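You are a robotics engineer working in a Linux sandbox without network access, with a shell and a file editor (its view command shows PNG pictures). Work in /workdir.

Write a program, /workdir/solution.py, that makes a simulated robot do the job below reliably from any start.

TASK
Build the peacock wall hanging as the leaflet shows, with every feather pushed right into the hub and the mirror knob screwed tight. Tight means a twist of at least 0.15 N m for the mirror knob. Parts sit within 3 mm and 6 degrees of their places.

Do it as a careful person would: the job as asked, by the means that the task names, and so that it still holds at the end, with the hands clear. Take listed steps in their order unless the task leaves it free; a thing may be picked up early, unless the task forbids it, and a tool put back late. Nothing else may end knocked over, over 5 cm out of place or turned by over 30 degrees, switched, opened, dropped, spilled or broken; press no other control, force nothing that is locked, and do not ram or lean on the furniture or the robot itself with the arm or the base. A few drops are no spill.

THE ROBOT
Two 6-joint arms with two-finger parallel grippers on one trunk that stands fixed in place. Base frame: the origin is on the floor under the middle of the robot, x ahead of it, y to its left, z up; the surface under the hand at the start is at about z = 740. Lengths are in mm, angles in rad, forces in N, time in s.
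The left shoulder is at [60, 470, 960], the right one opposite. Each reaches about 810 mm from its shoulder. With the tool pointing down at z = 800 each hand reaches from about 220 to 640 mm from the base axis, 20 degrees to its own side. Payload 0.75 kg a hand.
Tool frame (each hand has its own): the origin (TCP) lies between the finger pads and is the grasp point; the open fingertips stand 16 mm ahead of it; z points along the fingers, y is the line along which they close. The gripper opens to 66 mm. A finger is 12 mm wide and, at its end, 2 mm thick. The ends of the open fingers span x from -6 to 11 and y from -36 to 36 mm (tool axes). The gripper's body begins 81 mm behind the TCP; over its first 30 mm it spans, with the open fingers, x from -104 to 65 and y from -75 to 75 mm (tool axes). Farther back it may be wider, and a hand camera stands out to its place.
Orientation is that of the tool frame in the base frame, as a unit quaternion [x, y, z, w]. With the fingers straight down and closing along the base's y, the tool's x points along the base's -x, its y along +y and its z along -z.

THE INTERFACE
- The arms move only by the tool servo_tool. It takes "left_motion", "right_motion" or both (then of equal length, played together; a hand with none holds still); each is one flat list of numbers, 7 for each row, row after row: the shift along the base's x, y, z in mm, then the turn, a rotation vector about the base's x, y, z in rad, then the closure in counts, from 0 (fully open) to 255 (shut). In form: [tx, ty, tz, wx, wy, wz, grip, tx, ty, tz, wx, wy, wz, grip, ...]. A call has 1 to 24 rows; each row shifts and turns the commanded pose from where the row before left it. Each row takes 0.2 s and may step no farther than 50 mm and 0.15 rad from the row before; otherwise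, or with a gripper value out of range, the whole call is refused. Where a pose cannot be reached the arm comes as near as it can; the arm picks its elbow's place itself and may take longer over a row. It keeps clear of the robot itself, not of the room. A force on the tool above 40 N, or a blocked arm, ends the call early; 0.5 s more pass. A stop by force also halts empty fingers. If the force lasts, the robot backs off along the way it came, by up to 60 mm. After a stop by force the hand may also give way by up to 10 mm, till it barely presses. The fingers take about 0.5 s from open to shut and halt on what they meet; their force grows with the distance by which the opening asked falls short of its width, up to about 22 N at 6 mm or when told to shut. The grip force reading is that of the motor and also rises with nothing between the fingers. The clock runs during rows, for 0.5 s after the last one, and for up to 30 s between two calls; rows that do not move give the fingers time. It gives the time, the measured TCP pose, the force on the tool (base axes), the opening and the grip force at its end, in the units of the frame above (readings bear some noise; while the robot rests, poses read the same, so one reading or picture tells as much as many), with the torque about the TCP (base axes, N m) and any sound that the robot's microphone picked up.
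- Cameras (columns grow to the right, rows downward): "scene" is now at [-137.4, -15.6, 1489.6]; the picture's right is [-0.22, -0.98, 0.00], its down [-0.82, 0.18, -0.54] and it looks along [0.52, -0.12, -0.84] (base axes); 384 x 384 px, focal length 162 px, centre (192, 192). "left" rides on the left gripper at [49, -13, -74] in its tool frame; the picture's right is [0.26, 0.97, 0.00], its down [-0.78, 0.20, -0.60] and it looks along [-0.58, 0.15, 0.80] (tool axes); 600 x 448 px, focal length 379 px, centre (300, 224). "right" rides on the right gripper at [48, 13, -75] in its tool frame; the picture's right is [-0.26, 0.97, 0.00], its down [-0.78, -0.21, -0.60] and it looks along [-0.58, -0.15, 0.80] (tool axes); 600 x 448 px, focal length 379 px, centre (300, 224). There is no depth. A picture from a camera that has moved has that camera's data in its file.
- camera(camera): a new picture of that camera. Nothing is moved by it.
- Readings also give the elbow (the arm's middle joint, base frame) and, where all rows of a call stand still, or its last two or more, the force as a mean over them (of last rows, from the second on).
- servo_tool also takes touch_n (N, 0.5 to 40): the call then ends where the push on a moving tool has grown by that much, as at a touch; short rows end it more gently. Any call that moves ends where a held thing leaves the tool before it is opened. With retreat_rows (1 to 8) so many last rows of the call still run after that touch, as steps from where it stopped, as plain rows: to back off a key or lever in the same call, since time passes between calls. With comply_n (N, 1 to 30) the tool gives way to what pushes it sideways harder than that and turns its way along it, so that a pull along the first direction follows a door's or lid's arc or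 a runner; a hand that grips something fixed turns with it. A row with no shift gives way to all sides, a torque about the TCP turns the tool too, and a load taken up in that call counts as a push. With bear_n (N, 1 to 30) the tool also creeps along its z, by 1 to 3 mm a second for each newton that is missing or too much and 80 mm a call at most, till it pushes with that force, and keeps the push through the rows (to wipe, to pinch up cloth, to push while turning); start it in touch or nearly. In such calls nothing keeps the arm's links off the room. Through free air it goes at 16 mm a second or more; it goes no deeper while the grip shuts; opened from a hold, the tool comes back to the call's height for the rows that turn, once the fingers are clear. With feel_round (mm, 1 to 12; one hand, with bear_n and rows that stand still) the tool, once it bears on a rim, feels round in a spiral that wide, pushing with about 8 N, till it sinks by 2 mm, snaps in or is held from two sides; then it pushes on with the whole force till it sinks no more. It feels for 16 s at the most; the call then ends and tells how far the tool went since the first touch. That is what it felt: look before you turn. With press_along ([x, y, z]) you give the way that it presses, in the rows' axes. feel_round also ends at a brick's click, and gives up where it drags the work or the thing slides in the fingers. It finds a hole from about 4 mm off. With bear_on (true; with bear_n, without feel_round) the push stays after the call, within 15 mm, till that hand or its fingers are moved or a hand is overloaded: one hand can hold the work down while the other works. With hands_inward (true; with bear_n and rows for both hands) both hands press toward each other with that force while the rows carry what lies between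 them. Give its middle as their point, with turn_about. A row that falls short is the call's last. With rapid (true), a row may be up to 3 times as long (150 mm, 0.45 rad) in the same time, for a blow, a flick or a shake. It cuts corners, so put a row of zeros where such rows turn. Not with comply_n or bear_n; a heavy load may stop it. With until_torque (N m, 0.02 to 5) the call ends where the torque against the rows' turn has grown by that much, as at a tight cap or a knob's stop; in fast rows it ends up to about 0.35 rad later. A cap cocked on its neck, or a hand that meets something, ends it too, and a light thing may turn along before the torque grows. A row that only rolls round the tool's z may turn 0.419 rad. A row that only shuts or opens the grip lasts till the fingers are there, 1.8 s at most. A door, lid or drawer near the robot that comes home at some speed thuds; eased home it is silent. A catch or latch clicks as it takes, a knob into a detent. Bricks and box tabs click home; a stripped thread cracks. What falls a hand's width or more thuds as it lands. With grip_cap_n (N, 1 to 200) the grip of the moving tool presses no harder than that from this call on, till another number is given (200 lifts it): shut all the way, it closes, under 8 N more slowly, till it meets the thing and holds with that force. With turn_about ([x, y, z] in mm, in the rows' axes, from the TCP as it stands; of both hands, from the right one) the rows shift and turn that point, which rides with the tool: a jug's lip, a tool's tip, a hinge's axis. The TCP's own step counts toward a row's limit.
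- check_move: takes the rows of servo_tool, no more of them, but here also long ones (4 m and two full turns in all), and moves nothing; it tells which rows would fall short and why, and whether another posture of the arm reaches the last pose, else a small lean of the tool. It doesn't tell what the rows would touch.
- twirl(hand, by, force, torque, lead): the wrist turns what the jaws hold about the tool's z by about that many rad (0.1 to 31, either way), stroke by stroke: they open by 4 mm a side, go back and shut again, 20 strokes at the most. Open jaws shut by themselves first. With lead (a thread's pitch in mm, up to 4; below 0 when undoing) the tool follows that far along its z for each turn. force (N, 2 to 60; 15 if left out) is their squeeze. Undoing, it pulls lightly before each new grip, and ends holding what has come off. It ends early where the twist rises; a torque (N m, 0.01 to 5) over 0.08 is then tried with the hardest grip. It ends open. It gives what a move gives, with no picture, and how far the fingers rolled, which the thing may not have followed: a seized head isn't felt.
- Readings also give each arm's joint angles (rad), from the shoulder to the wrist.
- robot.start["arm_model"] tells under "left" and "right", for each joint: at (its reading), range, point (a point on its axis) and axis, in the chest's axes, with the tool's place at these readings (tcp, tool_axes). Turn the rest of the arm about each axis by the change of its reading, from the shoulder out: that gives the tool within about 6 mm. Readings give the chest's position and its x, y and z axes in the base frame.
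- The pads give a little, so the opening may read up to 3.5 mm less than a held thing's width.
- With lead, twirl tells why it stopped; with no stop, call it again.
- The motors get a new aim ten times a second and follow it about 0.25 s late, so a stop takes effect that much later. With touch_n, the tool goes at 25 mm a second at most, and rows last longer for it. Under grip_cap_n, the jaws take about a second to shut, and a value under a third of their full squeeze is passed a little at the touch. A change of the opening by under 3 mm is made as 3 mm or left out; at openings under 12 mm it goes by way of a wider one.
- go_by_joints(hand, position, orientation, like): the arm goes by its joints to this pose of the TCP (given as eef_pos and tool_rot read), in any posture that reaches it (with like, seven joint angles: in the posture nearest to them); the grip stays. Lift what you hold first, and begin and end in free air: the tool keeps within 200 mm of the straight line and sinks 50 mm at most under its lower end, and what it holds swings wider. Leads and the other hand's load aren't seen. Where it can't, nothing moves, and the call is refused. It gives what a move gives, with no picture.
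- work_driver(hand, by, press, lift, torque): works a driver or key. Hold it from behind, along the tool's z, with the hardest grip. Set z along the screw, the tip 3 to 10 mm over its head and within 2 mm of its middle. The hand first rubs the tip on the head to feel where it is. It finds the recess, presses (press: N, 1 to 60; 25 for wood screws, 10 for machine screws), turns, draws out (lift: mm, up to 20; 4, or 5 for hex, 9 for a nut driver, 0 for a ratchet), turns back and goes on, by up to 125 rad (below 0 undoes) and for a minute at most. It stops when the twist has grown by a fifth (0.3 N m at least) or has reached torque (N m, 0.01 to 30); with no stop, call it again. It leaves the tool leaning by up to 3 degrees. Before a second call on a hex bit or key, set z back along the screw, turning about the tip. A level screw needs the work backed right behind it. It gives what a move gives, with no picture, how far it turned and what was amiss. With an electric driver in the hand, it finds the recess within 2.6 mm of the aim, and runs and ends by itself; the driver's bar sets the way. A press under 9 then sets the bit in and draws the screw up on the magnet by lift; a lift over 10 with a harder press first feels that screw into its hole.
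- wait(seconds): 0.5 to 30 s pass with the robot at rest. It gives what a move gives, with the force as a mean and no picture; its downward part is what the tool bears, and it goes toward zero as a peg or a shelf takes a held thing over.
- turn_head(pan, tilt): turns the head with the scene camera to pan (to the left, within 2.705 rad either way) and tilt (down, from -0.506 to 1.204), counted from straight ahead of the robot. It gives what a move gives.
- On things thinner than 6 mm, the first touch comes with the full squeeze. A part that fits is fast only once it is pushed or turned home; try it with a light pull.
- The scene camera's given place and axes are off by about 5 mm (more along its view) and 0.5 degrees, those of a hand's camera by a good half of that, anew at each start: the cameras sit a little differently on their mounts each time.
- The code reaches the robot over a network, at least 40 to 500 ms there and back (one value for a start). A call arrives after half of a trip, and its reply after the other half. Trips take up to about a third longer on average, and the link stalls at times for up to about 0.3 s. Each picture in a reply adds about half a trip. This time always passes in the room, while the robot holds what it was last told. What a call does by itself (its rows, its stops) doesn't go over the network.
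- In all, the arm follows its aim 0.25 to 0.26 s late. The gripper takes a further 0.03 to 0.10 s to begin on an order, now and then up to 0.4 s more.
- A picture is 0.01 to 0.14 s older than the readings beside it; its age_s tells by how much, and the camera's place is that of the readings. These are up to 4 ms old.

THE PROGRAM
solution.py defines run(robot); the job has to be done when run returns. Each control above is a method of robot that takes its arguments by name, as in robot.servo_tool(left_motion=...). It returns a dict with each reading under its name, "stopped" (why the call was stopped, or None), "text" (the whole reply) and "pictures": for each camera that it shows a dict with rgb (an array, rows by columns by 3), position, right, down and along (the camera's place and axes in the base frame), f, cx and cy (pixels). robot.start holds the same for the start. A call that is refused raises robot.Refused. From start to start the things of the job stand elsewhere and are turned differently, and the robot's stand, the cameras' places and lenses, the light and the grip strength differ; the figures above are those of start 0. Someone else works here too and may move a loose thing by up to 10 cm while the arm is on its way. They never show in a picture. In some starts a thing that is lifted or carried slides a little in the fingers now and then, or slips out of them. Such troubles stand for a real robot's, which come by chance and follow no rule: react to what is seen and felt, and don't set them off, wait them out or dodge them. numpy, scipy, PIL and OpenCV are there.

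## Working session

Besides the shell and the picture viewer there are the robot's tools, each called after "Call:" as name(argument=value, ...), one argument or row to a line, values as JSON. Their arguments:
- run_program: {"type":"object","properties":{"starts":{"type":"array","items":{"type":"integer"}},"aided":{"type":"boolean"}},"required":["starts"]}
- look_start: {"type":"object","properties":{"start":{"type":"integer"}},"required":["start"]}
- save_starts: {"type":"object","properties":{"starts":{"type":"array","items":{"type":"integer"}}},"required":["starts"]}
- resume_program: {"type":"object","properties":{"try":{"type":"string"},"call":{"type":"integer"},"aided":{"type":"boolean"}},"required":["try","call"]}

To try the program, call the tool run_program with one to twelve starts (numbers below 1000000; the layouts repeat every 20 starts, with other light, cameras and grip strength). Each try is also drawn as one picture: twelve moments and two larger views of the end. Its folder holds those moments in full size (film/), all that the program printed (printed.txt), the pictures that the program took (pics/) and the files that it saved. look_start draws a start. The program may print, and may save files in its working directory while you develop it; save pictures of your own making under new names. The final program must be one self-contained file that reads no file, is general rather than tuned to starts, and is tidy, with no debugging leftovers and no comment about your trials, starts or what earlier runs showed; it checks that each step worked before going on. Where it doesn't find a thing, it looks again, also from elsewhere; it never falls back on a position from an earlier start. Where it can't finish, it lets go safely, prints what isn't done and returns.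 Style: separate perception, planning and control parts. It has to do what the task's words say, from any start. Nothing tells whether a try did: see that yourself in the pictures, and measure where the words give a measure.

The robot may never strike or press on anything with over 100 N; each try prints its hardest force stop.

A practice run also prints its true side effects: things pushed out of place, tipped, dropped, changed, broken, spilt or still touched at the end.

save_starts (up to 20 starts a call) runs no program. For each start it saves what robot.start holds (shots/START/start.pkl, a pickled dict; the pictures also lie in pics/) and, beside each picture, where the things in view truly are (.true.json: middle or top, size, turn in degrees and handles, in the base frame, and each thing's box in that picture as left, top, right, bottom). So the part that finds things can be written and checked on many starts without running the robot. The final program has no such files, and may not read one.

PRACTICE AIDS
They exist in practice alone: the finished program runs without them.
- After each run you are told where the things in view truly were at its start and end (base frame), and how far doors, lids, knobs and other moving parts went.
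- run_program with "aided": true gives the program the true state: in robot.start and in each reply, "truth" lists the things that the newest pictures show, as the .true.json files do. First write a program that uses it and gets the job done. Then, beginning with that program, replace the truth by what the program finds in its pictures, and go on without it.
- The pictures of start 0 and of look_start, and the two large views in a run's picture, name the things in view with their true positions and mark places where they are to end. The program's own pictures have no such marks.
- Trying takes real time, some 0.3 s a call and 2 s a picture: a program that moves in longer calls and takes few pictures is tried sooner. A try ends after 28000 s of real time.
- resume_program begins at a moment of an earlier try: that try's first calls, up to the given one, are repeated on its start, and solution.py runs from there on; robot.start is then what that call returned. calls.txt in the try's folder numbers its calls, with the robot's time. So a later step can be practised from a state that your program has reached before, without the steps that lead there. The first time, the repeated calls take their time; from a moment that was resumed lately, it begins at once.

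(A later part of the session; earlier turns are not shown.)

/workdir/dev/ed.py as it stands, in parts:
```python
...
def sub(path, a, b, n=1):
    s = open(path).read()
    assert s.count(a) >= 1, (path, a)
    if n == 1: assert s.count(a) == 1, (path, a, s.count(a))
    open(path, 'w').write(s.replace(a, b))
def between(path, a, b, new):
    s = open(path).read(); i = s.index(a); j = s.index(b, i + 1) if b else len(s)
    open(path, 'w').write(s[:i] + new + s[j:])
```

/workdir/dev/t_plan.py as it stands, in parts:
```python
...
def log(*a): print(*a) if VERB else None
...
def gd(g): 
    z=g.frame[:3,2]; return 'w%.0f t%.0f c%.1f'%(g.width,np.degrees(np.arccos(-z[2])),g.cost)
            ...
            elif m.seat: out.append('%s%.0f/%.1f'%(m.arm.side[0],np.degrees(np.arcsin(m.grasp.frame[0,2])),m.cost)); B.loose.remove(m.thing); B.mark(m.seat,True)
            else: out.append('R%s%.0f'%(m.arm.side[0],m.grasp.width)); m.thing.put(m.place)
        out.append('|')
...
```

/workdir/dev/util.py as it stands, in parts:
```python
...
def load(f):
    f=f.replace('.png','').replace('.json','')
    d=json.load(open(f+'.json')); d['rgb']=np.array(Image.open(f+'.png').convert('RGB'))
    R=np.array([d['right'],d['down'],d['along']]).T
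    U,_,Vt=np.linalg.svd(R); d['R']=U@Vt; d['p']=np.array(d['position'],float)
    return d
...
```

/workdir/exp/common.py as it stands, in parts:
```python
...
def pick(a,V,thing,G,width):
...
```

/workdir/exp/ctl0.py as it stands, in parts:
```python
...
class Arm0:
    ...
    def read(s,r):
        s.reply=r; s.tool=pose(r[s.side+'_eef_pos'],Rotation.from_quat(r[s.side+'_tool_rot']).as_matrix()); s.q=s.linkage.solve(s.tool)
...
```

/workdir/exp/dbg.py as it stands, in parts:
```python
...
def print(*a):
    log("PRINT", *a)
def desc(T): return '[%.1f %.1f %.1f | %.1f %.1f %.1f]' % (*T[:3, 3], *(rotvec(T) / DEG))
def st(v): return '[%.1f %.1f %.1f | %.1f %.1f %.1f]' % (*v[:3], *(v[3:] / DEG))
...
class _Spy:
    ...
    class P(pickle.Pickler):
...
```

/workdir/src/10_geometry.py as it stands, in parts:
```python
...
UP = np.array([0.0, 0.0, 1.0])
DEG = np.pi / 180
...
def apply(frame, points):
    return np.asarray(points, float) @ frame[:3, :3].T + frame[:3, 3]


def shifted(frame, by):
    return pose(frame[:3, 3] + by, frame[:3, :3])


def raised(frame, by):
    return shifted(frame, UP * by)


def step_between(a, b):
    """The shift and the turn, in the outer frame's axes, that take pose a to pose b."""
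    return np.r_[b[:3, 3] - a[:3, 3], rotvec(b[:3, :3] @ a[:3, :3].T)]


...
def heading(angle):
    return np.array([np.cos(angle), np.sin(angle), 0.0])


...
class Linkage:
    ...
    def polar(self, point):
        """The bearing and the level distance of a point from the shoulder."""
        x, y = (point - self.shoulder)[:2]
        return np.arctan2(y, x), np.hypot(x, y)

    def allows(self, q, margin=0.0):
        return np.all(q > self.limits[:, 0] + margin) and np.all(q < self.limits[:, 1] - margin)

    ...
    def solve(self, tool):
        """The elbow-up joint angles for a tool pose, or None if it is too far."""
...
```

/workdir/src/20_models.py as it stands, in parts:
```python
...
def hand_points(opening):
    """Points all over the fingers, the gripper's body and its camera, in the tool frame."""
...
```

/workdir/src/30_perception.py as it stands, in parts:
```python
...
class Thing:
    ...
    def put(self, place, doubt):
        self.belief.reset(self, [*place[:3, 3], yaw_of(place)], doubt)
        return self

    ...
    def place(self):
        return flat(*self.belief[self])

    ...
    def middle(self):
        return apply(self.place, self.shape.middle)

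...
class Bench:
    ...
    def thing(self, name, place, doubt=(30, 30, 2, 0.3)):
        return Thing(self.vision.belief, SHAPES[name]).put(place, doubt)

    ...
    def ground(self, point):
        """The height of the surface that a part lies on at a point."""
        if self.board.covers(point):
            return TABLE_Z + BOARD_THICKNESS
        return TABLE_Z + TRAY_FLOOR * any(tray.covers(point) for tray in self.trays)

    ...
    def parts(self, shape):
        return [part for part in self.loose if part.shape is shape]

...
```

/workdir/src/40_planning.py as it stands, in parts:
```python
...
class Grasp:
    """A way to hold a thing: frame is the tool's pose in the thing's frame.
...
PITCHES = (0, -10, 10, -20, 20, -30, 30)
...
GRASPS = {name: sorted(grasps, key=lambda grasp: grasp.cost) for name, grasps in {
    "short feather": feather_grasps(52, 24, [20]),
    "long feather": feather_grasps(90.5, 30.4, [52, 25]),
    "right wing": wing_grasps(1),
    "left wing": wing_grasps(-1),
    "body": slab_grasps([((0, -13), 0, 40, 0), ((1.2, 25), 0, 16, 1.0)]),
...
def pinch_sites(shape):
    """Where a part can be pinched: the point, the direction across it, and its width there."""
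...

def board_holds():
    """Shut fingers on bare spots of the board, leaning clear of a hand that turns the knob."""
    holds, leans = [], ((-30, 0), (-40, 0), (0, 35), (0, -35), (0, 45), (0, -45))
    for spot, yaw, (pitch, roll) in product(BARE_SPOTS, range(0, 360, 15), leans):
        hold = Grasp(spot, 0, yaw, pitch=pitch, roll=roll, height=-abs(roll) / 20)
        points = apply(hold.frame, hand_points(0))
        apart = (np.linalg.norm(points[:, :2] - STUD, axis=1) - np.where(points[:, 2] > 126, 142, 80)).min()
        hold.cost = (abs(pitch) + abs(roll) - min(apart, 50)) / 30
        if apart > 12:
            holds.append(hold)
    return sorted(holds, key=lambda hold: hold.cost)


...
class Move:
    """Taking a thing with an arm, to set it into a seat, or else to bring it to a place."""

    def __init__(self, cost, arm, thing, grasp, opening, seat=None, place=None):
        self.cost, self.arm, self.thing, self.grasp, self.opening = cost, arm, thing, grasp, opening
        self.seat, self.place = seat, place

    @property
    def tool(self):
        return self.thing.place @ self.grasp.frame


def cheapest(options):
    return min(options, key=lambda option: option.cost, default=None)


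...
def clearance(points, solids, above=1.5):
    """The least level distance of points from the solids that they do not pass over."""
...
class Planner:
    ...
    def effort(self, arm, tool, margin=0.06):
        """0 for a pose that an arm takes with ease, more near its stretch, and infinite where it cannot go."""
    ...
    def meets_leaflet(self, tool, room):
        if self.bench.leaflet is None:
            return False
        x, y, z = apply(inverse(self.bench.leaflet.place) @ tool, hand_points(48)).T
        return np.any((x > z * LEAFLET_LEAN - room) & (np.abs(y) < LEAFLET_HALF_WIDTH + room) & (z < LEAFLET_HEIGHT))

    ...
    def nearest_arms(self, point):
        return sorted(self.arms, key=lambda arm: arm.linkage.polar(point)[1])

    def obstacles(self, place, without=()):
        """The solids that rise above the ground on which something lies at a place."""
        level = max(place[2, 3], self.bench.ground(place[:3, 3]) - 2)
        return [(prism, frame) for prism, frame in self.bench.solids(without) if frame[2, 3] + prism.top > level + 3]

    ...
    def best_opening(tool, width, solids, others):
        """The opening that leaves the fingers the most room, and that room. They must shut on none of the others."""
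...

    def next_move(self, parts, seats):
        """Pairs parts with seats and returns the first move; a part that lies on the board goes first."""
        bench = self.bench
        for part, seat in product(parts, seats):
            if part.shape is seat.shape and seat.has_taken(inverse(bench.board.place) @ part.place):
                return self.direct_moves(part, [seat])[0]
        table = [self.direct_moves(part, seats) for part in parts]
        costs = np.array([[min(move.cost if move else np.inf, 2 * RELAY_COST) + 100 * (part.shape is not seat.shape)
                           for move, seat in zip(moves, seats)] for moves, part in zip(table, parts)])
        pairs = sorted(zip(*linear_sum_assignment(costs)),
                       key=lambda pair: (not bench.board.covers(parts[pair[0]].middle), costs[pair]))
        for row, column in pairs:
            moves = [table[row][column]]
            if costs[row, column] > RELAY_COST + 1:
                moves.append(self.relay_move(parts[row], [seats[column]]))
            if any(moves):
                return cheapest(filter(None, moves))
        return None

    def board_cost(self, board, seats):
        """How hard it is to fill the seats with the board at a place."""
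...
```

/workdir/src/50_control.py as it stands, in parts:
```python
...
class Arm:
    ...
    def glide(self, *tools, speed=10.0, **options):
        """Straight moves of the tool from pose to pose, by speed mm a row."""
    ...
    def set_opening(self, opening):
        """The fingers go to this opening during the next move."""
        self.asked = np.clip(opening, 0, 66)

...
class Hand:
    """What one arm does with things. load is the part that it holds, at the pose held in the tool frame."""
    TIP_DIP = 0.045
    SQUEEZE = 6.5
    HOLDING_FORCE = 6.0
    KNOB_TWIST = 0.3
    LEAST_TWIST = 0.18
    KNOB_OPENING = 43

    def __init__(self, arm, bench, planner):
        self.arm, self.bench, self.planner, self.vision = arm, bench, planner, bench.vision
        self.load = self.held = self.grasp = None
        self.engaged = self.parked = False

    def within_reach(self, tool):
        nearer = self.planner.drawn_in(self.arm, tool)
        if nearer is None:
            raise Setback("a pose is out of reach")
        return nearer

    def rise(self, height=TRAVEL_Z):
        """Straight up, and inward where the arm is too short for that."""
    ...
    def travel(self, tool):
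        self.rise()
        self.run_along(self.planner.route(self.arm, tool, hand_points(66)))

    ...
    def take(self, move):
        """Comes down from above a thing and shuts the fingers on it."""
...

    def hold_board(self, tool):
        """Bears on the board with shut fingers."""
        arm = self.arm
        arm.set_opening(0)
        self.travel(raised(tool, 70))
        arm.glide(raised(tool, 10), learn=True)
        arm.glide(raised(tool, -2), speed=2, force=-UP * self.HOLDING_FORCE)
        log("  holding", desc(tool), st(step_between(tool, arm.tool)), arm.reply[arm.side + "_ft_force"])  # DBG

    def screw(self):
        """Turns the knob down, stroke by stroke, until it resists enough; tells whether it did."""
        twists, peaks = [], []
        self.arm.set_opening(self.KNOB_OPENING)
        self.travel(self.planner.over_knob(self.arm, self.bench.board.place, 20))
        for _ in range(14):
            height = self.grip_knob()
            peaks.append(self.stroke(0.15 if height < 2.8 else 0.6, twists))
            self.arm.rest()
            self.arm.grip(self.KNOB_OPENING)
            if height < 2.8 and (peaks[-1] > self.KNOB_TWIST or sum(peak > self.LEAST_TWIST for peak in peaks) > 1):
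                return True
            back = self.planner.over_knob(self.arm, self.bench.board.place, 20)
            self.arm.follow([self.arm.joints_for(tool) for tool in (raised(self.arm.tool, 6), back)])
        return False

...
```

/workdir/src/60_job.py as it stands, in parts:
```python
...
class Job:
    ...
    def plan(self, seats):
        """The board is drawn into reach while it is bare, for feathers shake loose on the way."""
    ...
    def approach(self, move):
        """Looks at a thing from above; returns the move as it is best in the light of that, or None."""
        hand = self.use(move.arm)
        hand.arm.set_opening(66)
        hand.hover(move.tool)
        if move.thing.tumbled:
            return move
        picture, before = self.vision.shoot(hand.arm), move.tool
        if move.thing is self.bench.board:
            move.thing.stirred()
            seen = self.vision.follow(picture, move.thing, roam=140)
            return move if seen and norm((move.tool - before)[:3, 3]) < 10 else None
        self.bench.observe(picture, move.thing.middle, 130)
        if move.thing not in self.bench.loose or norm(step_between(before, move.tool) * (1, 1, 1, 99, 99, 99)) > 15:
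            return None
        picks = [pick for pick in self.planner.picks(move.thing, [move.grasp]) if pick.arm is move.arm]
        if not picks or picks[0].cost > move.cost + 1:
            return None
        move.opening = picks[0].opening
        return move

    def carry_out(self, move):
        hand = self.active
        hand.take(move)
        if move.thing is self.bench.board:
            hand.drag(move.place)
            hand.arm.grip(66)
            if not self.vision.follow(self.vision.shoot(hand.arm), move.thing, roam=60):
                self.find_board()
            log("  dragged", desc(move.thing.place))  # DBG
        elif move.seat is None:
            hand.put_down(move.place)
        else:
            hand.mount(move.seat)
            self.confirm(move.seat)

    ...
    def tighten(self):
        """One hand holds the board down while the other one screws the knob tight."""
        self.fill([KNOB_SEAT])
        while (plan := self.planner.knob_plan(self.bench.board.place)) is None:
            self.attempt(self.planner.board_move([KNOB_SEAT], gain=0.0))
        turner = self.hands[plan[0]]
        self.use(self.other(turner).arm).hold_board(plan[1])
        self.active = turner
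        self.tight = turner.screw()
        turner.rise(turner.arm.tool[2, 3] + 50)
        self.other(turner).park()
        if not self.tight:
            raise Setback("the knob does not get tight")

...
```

View /workdir/runs/032_start19/pics/000_right.png

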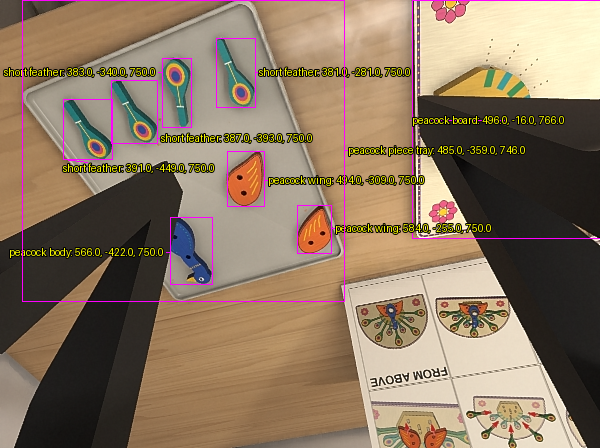

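```bash
cd /workdir && cat > /tmp/dbg1.py <<'E'
p=parts[0]
solids, others = P.obstacles(p.place), P.obstacles(p.place,[p])
rows=[]
for g in GRASPS[p.shape.name]:
    for arm in arms:
        tool=p.place@g.frame
        j=arm.linkage.solve(tool)
        if arm.side=='left': continue
        rows.append((gd(g), round(np.degrees(np.arcsin(g.frame[0,2]))), j is not None and (round(j[2],2), arm.linkage.allows(j,0.06)), P.meets_leaflet(tool,27), P.meets_leaflet(tool,15), P.effort(arm,tool), np.round(P.best_opening(tool,round(g.width),solids,others),1).tolist()))
for r in rows[::3]: print(r)
print([(t.shape.name,t.middle.round()) for t in B.loose], [t.place[:3,3].round() for t in B.trays])
E
python3 dev/t_plan.py "[19]" v | cut -c1-200 | tail -50; python3 - <<'E'
import json
for t in json.load(open('/workdir/shots/19/pics/000_scene.true.json')) if isinstance(json.load(open('/workdir/shots/19/pics/000_scene.true.json')),list) else json.load(open('/workdir/shots/19/pics/000_scene.true.json')).values():
    print(str(t)[:160])
E
```

```text
  board cost 101.78068329259803 [(np.float64(16.3), [-120.0, 20.0]), (np.float64(18.5), [-120.0, 80.0])]
  board cost 100.0 [(np.float64(16.3), [-80.0, 20.0]), (np.float64(29.7), [-60.0, -80.0])]
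  board cost 57.67769429327064 [(np.float64(14.3), [-40.0, 0.0]), (np.float64(30.1), [-20.0, -80.0])]
  board cost 14.062387064977464 [(np.float64(30.1), [20.0, -80.0]), (np.float64(31.7), [20.0, -60.0])]
  board cost 0.0 []
board [371. -44. 750.] -6 leaflet [665. -35. 740.] 0 front 260.0 [9] [(array([ 584., -255.,  755.]), -162, 0)] 0.0
('w40 t0 c0.0', 0, (np.float64(0.89), np.True_), np.True_, np.True_, inf, [48.0, -2.5])
('w42 t0 c0.3', 0, (np.float64(0.86), np.True_), np.True_, np.True_, inf, [60.0, -18.0])
('w40 t10 c0.4', 6, (np.float64(0.58), np.False_), np.True_, np.True_, inf, [45.0, -2.0])
('w44 t0 c0.6', 0, (np.float64(0.86), np.True_), np.True_, np.True_, inf, [62.0, -3.0])
('w42 t10 c0.7', 8, (np.float64(0.42), np.False_), np.True_, np.True_, inf, [60.0, -25.5])
('w40 t5 c0.8', -4, (np.float64(1.03), np.True_), np.True_, np.True_, inf, [45.0, -1.0])
('w44 t10 c1.0', -10, (np.float64(1.19), np.True_), np.False_, np.False_, 0.0, [62.0, -3.0])
('w44 t10 c1.0', -10, (np.float64(1.15), np.True_), np.True_, np.False_, inf, [62.0, -3.0])
('w42 t5 c1.1', -3, (np.float64(0.97), np.True_), np.True_, np.True_, inf, [60.0, -15.5])
('w40 t11 c1.3', -10, (np.float64(1.17), np.True_), np.False_, np.False_, 0.0, [45.0, -1.0])
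('w40 t11 c1.3', 2, (np.float64(0.79), np.True_), np.True_, np.True_, inf, [45.0, -1.0])
('w40 t11 c1.3', -2, (np.float64(0.88), np.True_), np.True_, np.True_, inf, [58.0, -6.0])
('w44 t5 c1.4', -2, (np.float64(0.92), np.True_), np.True_, np.True_, inf, [62.0, -3.0])
('w42 t11 c1.6', -11, (np.float64(1.22), np.True_), np.False_, np.False_, 0.0, [60.0, -3.0])
('w42 t11 c1.6', 5, (np.float64(0.64), np.True_), np.True_, np.True_, inf, [60.0, -17.5])
('w42 t11 c1.6', -5, (np.float64(1.0), np.True_), np.True_, np.True_, inf, [60.0, -4.5])
('w40 t20 c1.8', 12, False, np.True_, np.True_, inf, [58.0, -7.0])
('w44 t11 c1.9', -11, (np.float64(1.24), np.True_), np.False_, np.False_, 0.0, [62.0, -3.0])
('w44 t11 c1.9', 8, (np.float64(0.46), np.False_), np.True_, np.True_, inf, [62.0, -31.5])
('w44 t11 c1.9', -8, (np.float64(1.09), np.True_), np.True_, np.False_, inf, [62.0, -3.0])
('w42 t20 c2.1', 16, False, np.True_, np.True_, inf, [60.0, -25.5])
('w44 t20 c2.4', 19, False, np.True_, np.True_, inf, [62.0, -16.5])
('w40 t21 c2.6', -8, (np.float64(1.05), np.True_), np.False_, np.False_, 0.0, [58.0, -3.0])
('w40 t21 c2.6', 8, (np.float64(0.52), np.False_), np.True_, np.True_, inf, [58.0, -4.0])
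('w40 t21 c2.6', -16, (np.float64(1.27), np.True_), np.True_, np.False_, inf, [45.0, -0.5])
('w42 t21 c2.9', -19, (np.float64(1.39), np.True_), np.False_, np.False_, 0.0, [47.0, -2.5])
('w42 t21 c2.9', 13, False, np.True_, np.True_, inf, [60.0, -23.5])
('w42 t21 c2.9', -13, (np.float64(1.2), np.True_), np.True_, np.False_, inf, [60.0, -3.0])
('w44 t21 c3.2', 21, False, np.True_, np.True_, inf, [62.0, -15.0])
('w44 t21 c3.2', 21, False, np.True_, np.True_, inf, [62.0, -47.5])
('w40 t30 c4.0', -18, (np.float64(1.27), np.True_), np.False_, np.False_, 0.0, [58.0, -3.0])
('w40 t30 c4.0', -18, (np.float64(1.25), np.True_), np.False_, np.False_, 0.0, [45.0, -2.5])
('w42 t30 c4.3', 24, False, np.True_, np.True_, inf, [60.0, -29.5])
('w44 t30 c4.6', 28, False, np.True_, np.True_, inf, [62.0, -37.0])
('w40 t30 c4.8', -13, (np.float64(1.15), np.True_), np.False_, np.False_, 0.0, [58.0, -3.0])
('w40 t30 c4.8', 13, False, np.True_, np.True_, inf, [48.0, 2.5])
('w40 t30 c4.8', -22, (np.float64(1.36), np.True_), np.False_, np.False_, 0.0, [45.0, -1.0])
('w42 t30 c5.1', -27, (np.float64(1.52), np.True_), np.False_, np.False_, 0.0, [47.0, -2.5])
('w42 t30 c5.1', 21, False, np.True_, np.True_, inf, [60.0, -20.5])
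('w42 t30 c5.1', -21, (np.float64(1.34), np.True_), np.False_, np.False_, 0.0, [60.0, -3.0])
('w44 t30 c5.4', 30, False, np.True_, np.True_, inf, [62.0, -35.0])
('w44 t30 c5.4', 30, False, np.True_, np.True_, inf, [62.0, -77.5])
[('right wing', array([ 584., -255.,  755.])), ('body', array([ 566., -422.,  755.])), ('knob', array([ 451., -422.,  759.]))] [array([483., 318., 740.]), array([ 485., -359.,  740.])]
19 Dr[-40, 7] Dr[-40, 10] Dr[-40, 0] r0/0.0 r10/1.4 r10/1.6 r20/3.1 | l0/0.0 l0/0.0 l0/0.1 l10/1.1 Rl30 r20/3.1 | r0/0.0 STUCK | r-0/0.0 | r0/0.0 | Kright 9s
0.0
[{'name': 'peacock board', 'centre': [496.0, -16.0, 766.0], 'size': [296.0, 206.0, 53.0], 'yaw': -6.0, 'tilt': 0, 'foot_top_z': [740.0, 793.0], 'box': [158, 150
```

```bash
cd /workdir && cat dev/ed.py && sed -n 395,689p src/30_perception.py
```

```text
import re
G,M,P,L,C,J = ['src/%s.py' % n for n in ('10_geometry','20_models','30_perception','40_planning','50_control','60_job')]
def sub(path, a, b, n=1):
    s = open(path).read()
    assert s.count(a) >= 1, (path, a)
    if n == 1: assert s.count(a) == 1, (path, a, s.count(a))
    open(path, 'w').write(s.replace(a, b))
def between(path, a, b, new):
    s = open(path).read(); i = s.index(a); j = s.index(b, i + 1) if b else len(s)
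    open(path, 'w').write(s[:i] + new + s[j:])
        self.belief.mean[self.belief.slots[self][3]] = yaw

    def stirred(self, shift=3.0, turn=0.04):
        self.belief.loosen(self, (shift, shift, 0.05, turn))

    @property
    def place(self):
        return flat(*self.belief[self])

    @property
    def middle(self):
        return apply(self.place, self.shape.middle)

    def solids(self, place):
        return [(prism, place @ at) for prism, at in self.shape.solids]

    def covers(self, point):
        return self.shape.solids[0][0].distance(apply(inverse(self.place), point)) < 0


class Tumbled:
    """A part that lies tilted, on its edge or face down."""
    tumbled = True

    def __init__(self, shape, place):
        self.shape, self.place, self.middle = shape, place, apply(place, shape.centre)
        corners = apply(place, shape.corners)
        self.hull = Prism(cv2.convexHull(np.float32(corners[:, :2]))[:, 0], corners[:, 2].min(), corners[:, 2].max())

    def stirred(self):
        """Its pose is measured anew once it has been touched."""

    def solids(self, _place):
        return [(self.hull, np.eye(4))]


class Vision:
    """Finds things with the hand cameras, and on the way learns how far the joints' readings are off."""
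    JOINT_DOUBT = np.array([0.018, 0.012, 0.015, 0.05, 0.045, 0.045])
    JITTER = (0.2, 0.2, 0.2, 0.0012, 0.0012, 0.0012)

    def __init__(self, robot, arms):
        self.robot, self.arms, self.belief = robot, arms, Belief()
        self.mounts, self.last_joints = {}, {arm: arm.joints for arm in arms}
        for arm in arms:
            self.belief.reset(arm, np.zeros(6), self.JOINT_DOUBT)

    def shoot(self, arm):
        picture = Picture(self.robot.camera(camera=arm.side)["pictures"][arm.side])
        picture.arm, picture.joints = arm, arm.joints
        if arm not in self.mounts:
            self.mounts[arm] = self.measure_mount(picture)
        tool = inverse(self.mounts[arm])
        for side in (1, -1):
            picture.block(apply(tool, finger_corners(arm.opening, side)))
        self.belief.loosen(arm, 0.001 * np.sqrt(np.abs(arm.joints - self.last_joints[arm]).max()) * np.ones(6))
        self.belief.reset("jitter", np.zeros(6), self.JITTER)
        self.last_joints[arm] = arm.joints
        return picture

    @staticmethod
    def measure_mount(picture):
        """Where the camera sits on its hand, from how it sees the open fingers."""
        given = inverse(picture.read_pose) @ picture.arm.linkage.forward(picture.joints)
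        fit = Fit(picture, fingertip_shape(picture.arm.opening), given, (9, 9, 9, 0.008, 0.008, 0.008),
                  reaches=(36, 28, 20, 12, 8, 5, 3, 2.5))
        return inverse(fit.frame if fit.share > 0.6 else given)

    def camera(self, picture, errors=None):
        errors = np.r_[self.belief[picture.arm], self.belief["jitter"]] if errors is None else errors
        tool = stepped(picture.arm.linkage.forward(picture.joints + errors[:6]), errors[6:12])
        return tool @ self.mounts[picture.arm]

    def fit_lying(self, picture, shape, place, spread):
        """Fits a shape that lies flat within about spread of a place."""
        slots, slopes = self.belief.slots[picture.arm], picture.arm.linkage.jacobian(picture.joints)[3:5]
        tilt = np.sqrt(np.trace(slopes @ self.belief.cover[np.ix_(slots, slots)] @ slopes.T)) + 0.005
        guess = inverse(self.camera(picture)) @ place
        reach = np.clip(spread * picture.f / max(apply(guess, shape.middle)[2], 50), 5, 24)
        return Fit(picture, shape, guess, (spread, spread, 5, tilt, tilt, 0.1), np.geomspace(reach, 2.5, 5))

    def find(self, picture, shapes, centre, half_size):
        """Fits of shapes in a square round a point at the height of their tops."""
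        camera, large = self.camera(picture), shapes[0].name == "board"
        view = TopView(picture, camera, np.add(centre, UP * 10 * large), half_size, 3.0 if large else 2.0)
        fits = []
        for shape in shapes:
            for score, x, y, yaw in view.search(shape, 3 if large else 6, (5 if large else 8) * DEG):
                if score > 0.25:
                    place = flat(x, y, centre[2], yaw) @ pose(-shape.middle)
                    fits.append(self.fit_lying(picture, shape, place, 9 if large else 5))
                    fits[-1].score = score
        return fits

    def learn(self, picture, thing, fit, calibrate=True):
        """Takes in where a thing was seen; if that is far from where it lay, it has been moved."""
        def predict(values):
            return inverse(self.camera(picture, values[4:] if calibrate else None)) @ flat(*values[:4])

        keys = (thing, picture.arm, "jitter") if calibrate else (thing,)
        if not self.belief.update(keys, predict, fit, gate=22):
            seen = self.camera(picture) @ fit.frame
            thing.put(flat(*seen[:2, 3], thing.place[2, 3], yaw_of(seen)), (30, 30, 1, 0.3))
            self.belief.update(keys, predict, fit)
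        for arm in self.arms:
            arm.offsets = self.belief[arm]

    def follow(self, picture, thing, roam=0):
        """Finds a thing where it is believed to be, or else up to roam from there."""
        def merit(fit):
            turn = wrap(yaw_of(self.camera(picture) @ fit.frame) - yaw_of(thing.place))
            return fit.share * fit.matched / (1 + 0.4 * abs(turn))

        fit = self.fit_lying(picture, thing.shape, thing.place, 4)
        if not fit.convinces(0.7):
            fit = max(fit, self.fit_lying(picture, thing.shape, thing.place, 10), key=merit)
        if roam and not fit.convinces(0.6):
            fit = max([fit, *self.find(picture, [thing.shape], thing.middle, roam + 60)], key=merit)
        place = self.camera(picture) @ fit.frame
        others = [self.fit_lying(picture, thing.shape, place @ turn, 4) for turn in thing.shape.look_alikes]
        if max([fit, *others], key=merit) is not fit: log("RETRY alias", fit.matched, max(o.matched for o in others))  # DBG
        fit = max([fit, *others], key=merit)
        log("    follow", thing.shape.name, fit.matched, fit.expected)  # DBG
        if fit.convinces():
            self.learn(picture, thing, fit)
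        return fit.convinces()

    def in_hand(self, picture, shape, held):
        """The fit of a held part, whose pose in the tool frame was the one given."""
        guess = inverse(self.mounts[picture.arm]) @ held
        fits = []
        for shift in (0, -5, 5):
            fits.append(Fit(picture, shape, shifted(guess, guess[:3, :3] @ held[0, :3] * shift),
                            (3, 3, 3, 0.06, 0.06, 0.08), reaches=(20, 14, 9, 5, 3, 2.5)))
        return max(fits, key=lambda fit: fit.matched)


class Bench:
    """What is known of the things on the table."""

    def __init__(self, vision):
        self.vision, self.loose, self.filled, self.last_seen = vision, [], (), {}
        self.board = self.leaflet = self.front = None
        self.trays, self.fixtures = [], []

    def thing(self, name, place, doubt=(30, 30, 2, 0.3)):
        return Thing(self.vision.belief, SHAPES[name]).put(place, doubt)

    def survey(self, picture):
        """Finds the board, the trays, the leaflet and the table's edge in a picture of the scene camera."""
        view = TopView(picture, picture.read_pose, (480, 0, TABLE_Z + 8), 680, 5.0)
        score, x, y, yaw = view.search(SHAPES["board"], 1, 5 * DEG)[0]
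        table = TableMap(view, (x, y))
        trays = [table.find_box(*TRAY_HALF, (side * (table.y - y) > 150) & (table.x < 650)) for side in (1, -1)]
        leaflet = table.find_box(0, LEAFLET_HALF_WIDTH, (table.x > x + 60) & (table.x < 850) & (np.abs(table.y) < 300))
        log("survey", score, x, y, yaw / DEG, [(s, desc(t)) for s, t in trays + [leaflet]], table.front())  # DBG
        if min(score, leaflet[0], *(tray[0] for tray in trays)) < 0.5:
            return False
        self.board = self.thing("board", flat(x, y, TABLE_Z + BOARD_THICKNESS, yaw) @ pose(-SHAPES["board"].middle))
        self.trays = [self.thing("tray", place) for _, place in trays]
        self.leaflet = self.thing("leaflet", leaflet[1])
        self.fixtures = [self.leaflet, self.thing("stand", np.eye(4))]
        self.front = min(table.front() + 40, *(apply(tray.place, tray.shape.rim)[:, 0].min() for tray in self.trays))
        return True

    def solids(self, without=()):
        """Every known solid with its pose."""
        things = [self.board, *self.trays, *self.fixtures, *self.loose]
        return [solid for thing in things if thing and thing not in without for solid in thing.solids(thing.place)]

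    def ground(self, point):
        """The height of the surface that a part lies on at a point."""
        if self.board.covers(point):
            return TABLE_Z + BOARD_THICKNESS
        return TABLE_Z + TRAY_FLOOR * any(tray.covers(point) for tray in self.trays)

    def mark(self, seat, filled):
        self.filled = tuple(other for other in SEATS if (filled if other is seat else other in self.filled))
        self.board.shape = board_with(self.filled)

    def parts(self, shape):
        return [part for part in self.loose if part.shape is shape]

    def in_view(self, picture, thing):
        """How many of a thing's edge samples a picture should show."""
        return len(visible_edges(picture, thing.shape, inverse(self.vision.camera(picture)) @ thing.place))

    def observe(self, picture, centre, half_size):
        """Brings the loose parts in a square round a point up to date, and the trays."""
        vision = self.vision
        for tray in self.trays:
            self.refine_tray(picture, tray)
        wanted = list({seat.shape: None for seat in SEATS if seat not in self.filled})
        fits = vision.find(picture, wanted, (*centre[:2], TABLE_Z + TRAY_FLOOR + PART_THICKNESS), half_size)
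        camera, seen = vision.camera(picture), []
        taken = [(seat.shape, inverse(camera) @ self.board.place @ seat.place) for seat in self.filled]
        taken += [(part.shape, inverse(camera) @ part.place) for part in self.loose if part.tumbled]
        for fit in sorted(fits, key=lambda fit: -fit.score - fit.share):
            place = camera @ fit.frame
            log("      fit", fit.shape.name, round(fit.score, 2), fit.matched, fit.expected, desc(place))  # DBG
            if (fit.score + fit.share > 1.1 and fit.convinces()
                    and not any(fixture.covers(apply(place, fit.shape.middle)) for fixture in self.fixtures)
                    and not any(same_spot(picture, fit.shape, fit.frame, *other) for other in taken)):
                taken.append((fit.shape, fit.frame))
                seen.append(self.record(picture, fit, place))
        for part in self.loose:
            if (part not in seen and not part.tumbled and np.abs(part.middle - centre)[:2].max() < half_size
                    and self.in_view(picture, part) > 0.5 * len(part.shape.edges) and not vision.follow(picture, part)
                    and vision.fit_lying(picture, part.shape, part.place, 4).share < 0.35):
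                self.forget(part)
        log("    observe", [(p.shape.name, p.middle.round().tolist(), round(yaw_of(p.place) / DEG)) for p in seen])  # DBG

    def forget(self, part):
        self.loose = [other for other in self.loose if other is not part]
        self.last_seen[part.shape] = part.middle

    def record(self, picture, fit, place):
        middle = apply(place, fit.shape.middle)
        there = [part for part in self.loose if not part.tumbled and norm((part.middle - middle)[:2]) < 18]
        part = next((part for part in there if part.shape is fit.shape), None) or self.thing(fit.shape.name, place)
        part.put(flat(*place[:2, 3], self.ground(middle), yaw_of(place)), (10, 10, 1.5, 0.2))
        self.vision.learn(picture, part, fit)
        if part.shape.round:
            part.turn_to(yaw_of(self.board.place))
        self.loose = [other for other in self.loose if other not in there] + [part]
        return part

    def clues(self, picture, shape):
        """What a picture shows beyond the things that are known; seated feathers have some play."""
        grounds = [(thing.shape, thing.place) for thing in (*self.trays, self.board)]
        known = [(thing.shape, thing.place) for thing in (self.board, *self.loose)]
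        known += [(seat.shape, self.board.place @ seat.place @ flat(0, 0, 0, turn * DEG))
                  for seat, turn in product(self.filled, (-4, 4)) if seat.slides]
        return Clues(picture, self.vision.camera(picture), shape, grounds, known)

    def traces(self, views, centre, half_size, heights):
        """The spots round a point where views show most of a part's colour, and the area of that in square mm."""
        ticks = np.arange(-half_size, half_size + 1, 3.0)
        grid = np.stack(np.meshgrid(ticks + centre[0], ticks + centre[1], np.add(heights, TABLE_Z)), -1).reshape(-1, 3)
        x, y, _ = apply(inverse(self.leaflet.place), grid).T
        on_table = (grid[:, 0] > max(STAND_FRONT, self.front - 40)) & (np.abs(grid[:, 1]) < STAND_HALF_WIDTH - 60)
        grid = grid[on_table & ((x < -5) | (np.abs(y) > LEAFLET_HALF_WIDTH + x))]
        amounts = np.mean([view.trace(grid) for view in views], 0)
        best = np.argsort(-amounts)[:40 * len(heights)]
        return grid[best], 9 * amounts[best].sum() / len(heights)

    def make_out(self, views, shape, centre):
        """A part that lies near a point in any way, or None."""
        spots, _ = self.traces(views, centre, 105, (5, 11, 17, 23, 30))
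        if not len(spots):
            return None
        place, area = find_tumbled(views, shape, spots)
        log("  EXAMINED", shape.name, "area %.0f" % area, "tilt %.0f" % (np.arccos(place[2, 2].clip(-1, 1)) / DEG), desc(place), np.ptp(apply(place, shape.rim)[:, 2]).round(), apply(place, shape.corners)[:, 2].min().round())  # DBG
        _FOUND.append((_CALLS[1], len(views), shape.name, centre, place, area))  # DBG
        return Tumbled(shape, place) if area > 100 else None

    def settled(self, part):
        """A tumbled part as one that lies flat, if it does."""
        place, rim, level = part.place, apply(part.place, part.shape.rim), self.ground(part.middle)
        if place[2, 2] < 0.99 or np.abs(rim[:, 2] - level).max() > 4.5 or np.ptp(rim[:, 2]) > 5:
            return part
        return self.thing(part.shape.name, flat(*place[:2, 3], level, yaw_of(place)), (4, 4, 1.5, 0.1))

    def refine_tray(self, picture, tray):
        """A short piece of the rim may only confirm a tray's place, for other edges look like it."""
        count = self.in_view(picture, tray)
        if count > 25:
            spreads = (5, 12, 20) if count > 110 else (5,)
            fit = max((self.vision.fit_lying(picture, tray.shape, tray.place, spread) for spread in spreads),
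                      key=lambda fit: fit.matched)
            if fit.convinces(0.6):
                tray.stirred()
                self.vision.learn(picture, tray, fit, calibrate=False)
            log("    tray", fit.matched, fit.expected, desc(tray.place))  # DBG

    def hide_behind_board(self, picture, without=None):
        frame = inverse(self.vision.camera(picture)) @ self.board.place
        shape = board_with(tuple(seat for seat in self.filled if seat is not without))
        picture.solids = [(prism, frame @ at) for prism, at in shape.solids]
        return frame

    def check(self, picture, seat):
        """The pose of the part at a seat in the board's frame, or None if it does not show well there."""
        board = self.hide_behind_board(picture, seat)
        doubt = (4, 4, 0.15, 0.002, 0.002, 0.1) if seat.slides else (0.6, 0.6, 4, 0.03, 0.03, 0.03)
        fits = [Fit(picture, seat.shape, board @ seat.before(back), doubt) for back in (0, 5, 10, 15)]
        fit, picture.solids = max(fits, key=lambda fit: fit.matched), []
        log("    check", seat.shape.name, fit.matched, fit.expected, len(seat.shape.edges))  # DBG
        return inverse(board) @ fit.frame if fit.convinces() and fit.matched > 0.3 * len(seat.shape.edges) else None


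def same_spot(picture, shape, frame, other_shape, other_frame):
    """Whether two fitted shapes explain the same spot of a picture."""
    a, b = apply(frame, shape.middle), apply(other_frame, other_shape.middle)
    return norm(picture.project(a) - picture.project(b)) * a[2] / picture.f < 22
```

```bash
cd /workdir && cat > /tmp/e.py <<'E'
exec(open('dev/ed.py').read())
sub(L, '''def board_holds():''', '''@cache
def presses(shape):
    """Shut fingers on a part's face."""
    return [Grasp(pinch_sites(shape)[0][0][:2], 0, yaw, pitch=pitch, height=shape.middle[2])
            for yaw, pitch in product(range(0, 360, 30), PITCHES)]


def board_holds():''')
sub(L, '''        self.seat, self.place = seat, place

''', '''        self.seat, self.place, self.nudges = seat, place, not grasp.width

''')
sub(L, '''    """Taking a thing with an arm, to set it into a seat, or else to bring it to a place."""''',
 '''    """Taking a thing with an arm, to set it into a seat or to bring it to a place; shut fingers nudge it there."""''')
sub(L, '''    def next_move(self, parts, seats):''', '''    def nudge_move(self, part):
        """The best way to slide a part that cannot be taken into the open and toward an arm, or None."""
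        bench, solids, moves = self.bench, self.obstacles(part.place, [part]), []
        rim = apply(part.place, part.shape.rim)
        room, level = clearance(rim, solids), bench.ground(part.middle)
        for distance, yaw in product((20, 40), np.arange(0, 360, 30) * DEG):
            shift = heading(yaw) * distance
            rooms = [clearance(rim + shift * share, solids) for share in (0.25, 0.5, 0.75, 1)]
            if (min(rooms) < min(room - 1, 3) or rim[:, 0].min() + shift[0] < bench.front + 10 and shift[0] < 0
                    or bench.ground(part.middle + shift) != level):
                continue
            for arm in self.nearest_arms(part.middle):
                reach = arm.linkage.polar(part.middle + shift)[1]
                for press in presses(part.shape):
                    tools = [shifted(part.place @ press.frame, by) for by in (40 * UP, 0, shift)]
                    cost = press.cost + self.failures[part, arm, press] + abs(reach - 400) / 30 - rooms[-1] / 3
                    cost += sum(self.effort(arm, tool) for tool in tools)
                    if cost < np.inf and all(clearance(apply(tool, hand_points(0)), solids) > 3 for tool in tools):
                        moves.append(Move(cost, arm, part, press, 0, place=shifted(part.place, shift)))
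                        break
        return cheapest(moves)

    def next_move(self, parts, seats):''')
sub(L, '''            if any(moves):
                return cheapest(filter(None, moves))
        return None
''', '''            if any(moves):
                return cheapest(filter(None, moves))
        blocked = (part for part in parts if not self.picks(part, GRASPS[part.shape.name]))
        return next(filter(None, map(self.nudge_move, blocked)), None)
''')
between(C, '    def hold_board(self, tool):', '    def screw(self):', '''    def bear_on(self, tool, force):
        """Comes down on something with shut fingers."""
        arm = self.arm
        arm.set_opening(0)
        self.travel(self.within_reach(raised(tool, 70)))
        arm.glide(raised(tool, 10), learn=True)
        arm.glide(raised(tool, -2), speed=2, force=-UP * force)
        log("  holding", desc(tool), st(step_between(tool, arm.tool)), arm.reply[arm.side + "_ft_force"])  # DBG

    def nudge(self, move):
        """Slides a part along its ground with the fingertips on its face."""
        self.bear_on(move.tool, self.NUDGING_FORCE)
        move.thing.put(move.place, (10, 10, 1.5, 0.3))
        self.arm.glide(raised(move.tool, -2), speed=3, force=-UP * self.NUDGING_FORCE)
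        self.rise()

''')
sub(C, '''    HOLDING_FORCE = 6.0
''', '''    HOLDING_FORCE = 6.0
    NUDGING_FORCE = 3.0
''')
sub(J, '''.hold_board(plan[1])''', '''.bear_on(plan[1], Hand.HOLDING_FORCE)''')
sub(J, '''        picks = [pick for pick in self.planner.picks(move.thing, [move.grasp]) if pick.arm is move.arm]
''', '''        if move.nudges:
            return move
        picks = [pick for pick in self.planner.picks(move.thing, [move.grasp]) if pick.arm is move.arm]
''')
sub(J, '''        hand = self.active
        hand.take(move)
''', '''        hand = self.active
        if move.nudges:
            return hand.nudge(move)
        hand.take(move)
''')
sub('dev/t_plan.py', '''else: out.append('R%s%.0f'%''', '''elif m.nudges: out.append('N%s%s'%(m.arm.side[0],(m.place-m.thing.place)[:2,3].round().astype(int).tolist())); m.thing.put(m.place)
            else: out.append('R%s%.0f'%''')
E
python3 /tmp/e.py && ./build.sh && python3 dev/t_plan.py "[19]"; cat exp/slip.py; cat resume.sh; cat dev/kt.py; cat dev/kn.sh; cat dev/lg.sh
```

```text
19 Dr[-40, 7] Dr[-40, 10] Dr[-40, 0] r0/0.0 r10/1.4 r10/1.6 r20/3.1 | l0/0.0 l0/0.0 l0/0.1 l10/1.1 Rl30 r20/3.1 | r0/0.0 Nr[-20, -35] r0/0.3 | r-0/0.0 | r0/0.0 | Kright 8s
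# practice only: lets carried parts go at random spots
import random
_RNG = random.Random()
_BUDGET = [None]
SLIP_SPAN = globals().get("SLIP_SPAN", 700)
_take = Hand.take
def _t(self, move):
    _take(self, move)
    _RNG.seed(int(self.arm.tool[0, 3] * 1e6))
    _BUDGET[0] = _RNG.uniform(60, SLIP_SPAN) if self.load is not None else None
Hand.take = _t
_rows = Arm.rows_to
_DROPPED = [None]
def _s(self, aims):
    hand, at = _JOB[0].hands[self], self.command[:3, 3].copy()
    rows = [row for aim in aims for row in self.rows_to(aim)]
    if hand.load is not None and not hand.engaged and _BUDGET[0] is not None:
        for i, row in enumerate(rows):
            _BUDGET[0] -= norm(row[:3]); at += row[:3]
            if _BUDGET[0] < 0 and at[2] > 765:
                _DROPPED[0] = hand.load.shape.name; self.set_opening(hand.grasp.width + 5)
                log("DROP", hand.load.shape.name, at.round())
                rows = rows[:i + 2]
                for r in rows[i:]: r[6] = round(255 * (1 - self.asked / 66))
                break
    for first in range(0, len(rows), 24):
        self.call(self.robot.servo_tool, **{self.side + "_motion": np.ravel(rows[first:first + 24]).tolist()})
        if self.reply["stopped"] or "out of reach" in self.reply["text"]:
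            log("STOP", self.reply["text"].split("\n")[-1]); self.drift(); _DROPPED[0] = _BUDGET[0] = None
            raise Setback(self.reply["stopped"] or "the arm fell short")
    if _DROPPED[0]:
        _DROPPED[0] = _BUDGET[0] = None; self.drift(); self.asked = max(self.asked, self.opening)
        raise Setback("let go on purpose")
Arm.send = _s
#!/bin/bash
# resume.sh RUN CALL [exp file]
cd /workdir
echo "STATE = '$(cat runs/$1/state_$2.bin)'" > /tmp/state.py
./build.sh "/tmp/state.py $3"
import pickle,sys,re
for run in sys.argv[1:]:
    T,S=pickle.load(open(f'runs/{run}/truth.pkl','rb'))
    L=open(f'runs/{run}/log.txt').read().split('\n')
    pics=[int(l.split('/')[1][:3]) for l in L if re.search(r'\d   knob ',l)]
    if not pics: continue
    out=[];last=None
    for n in range(pics[0],pics[-1]+3):
        t=T.get(n,[]); k=[x for x in t if 'knob' in x['name']]; b=[x for x in t if 'board' in x['name']]
        if not k or not b: continue
        y=k[0]['yaw']-b[0]['yaw']
        r=[(float(l.split()[2]),float(l.split()[4])) for l in L if ' roll ' in l and int(l.split('/')[1][:3])==n-1]
        if last is not None: out.append('%.0f(%.0f,%.2f,z%.1f)'%((last-y+20)%360-20,r[-1][0]*57.3 if r else 0,max([x[1] for x in r] or [0]),k[0]['centre'][2]-790))
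        last=y
    print(run,' '.join(out))
#!/bin/bash
# compact knob log
grep " roll \|holding\|  knob \|peak\|truth\|PRINT S" runs/$1/log.txt | sed "s/np.float[0-9]*//g; s/'//g; s/  */ /g" | awk '$2=="roll"{printf "%s ", substr($5,2); last=$0; n=1; next} {if(n) print "\n   last:" last; n=0; print substr($0,1,150)} END{if(n) print "\n   last:" last}'
#!/bin/bash
# lg.sh run from to [grep -v pattern]
awk -v a=$2 -v b=$3 -F/ '/^ *[0-9]+\/[0-9]+ /{on=($1+0>=a && $1+0<=b)} on' runs/$1/log.txt | grep -Ev "${4:-      fit|    route|    follow|    tray}" | grep -E "^ *[0-9]+/" | sed 's/np.float[0-9]*//g; s/\.0,/,/g; s/\.0\]/]/g; s/ feather/F/g; s/  */ /g' | cut -c1-${5:-170}
```

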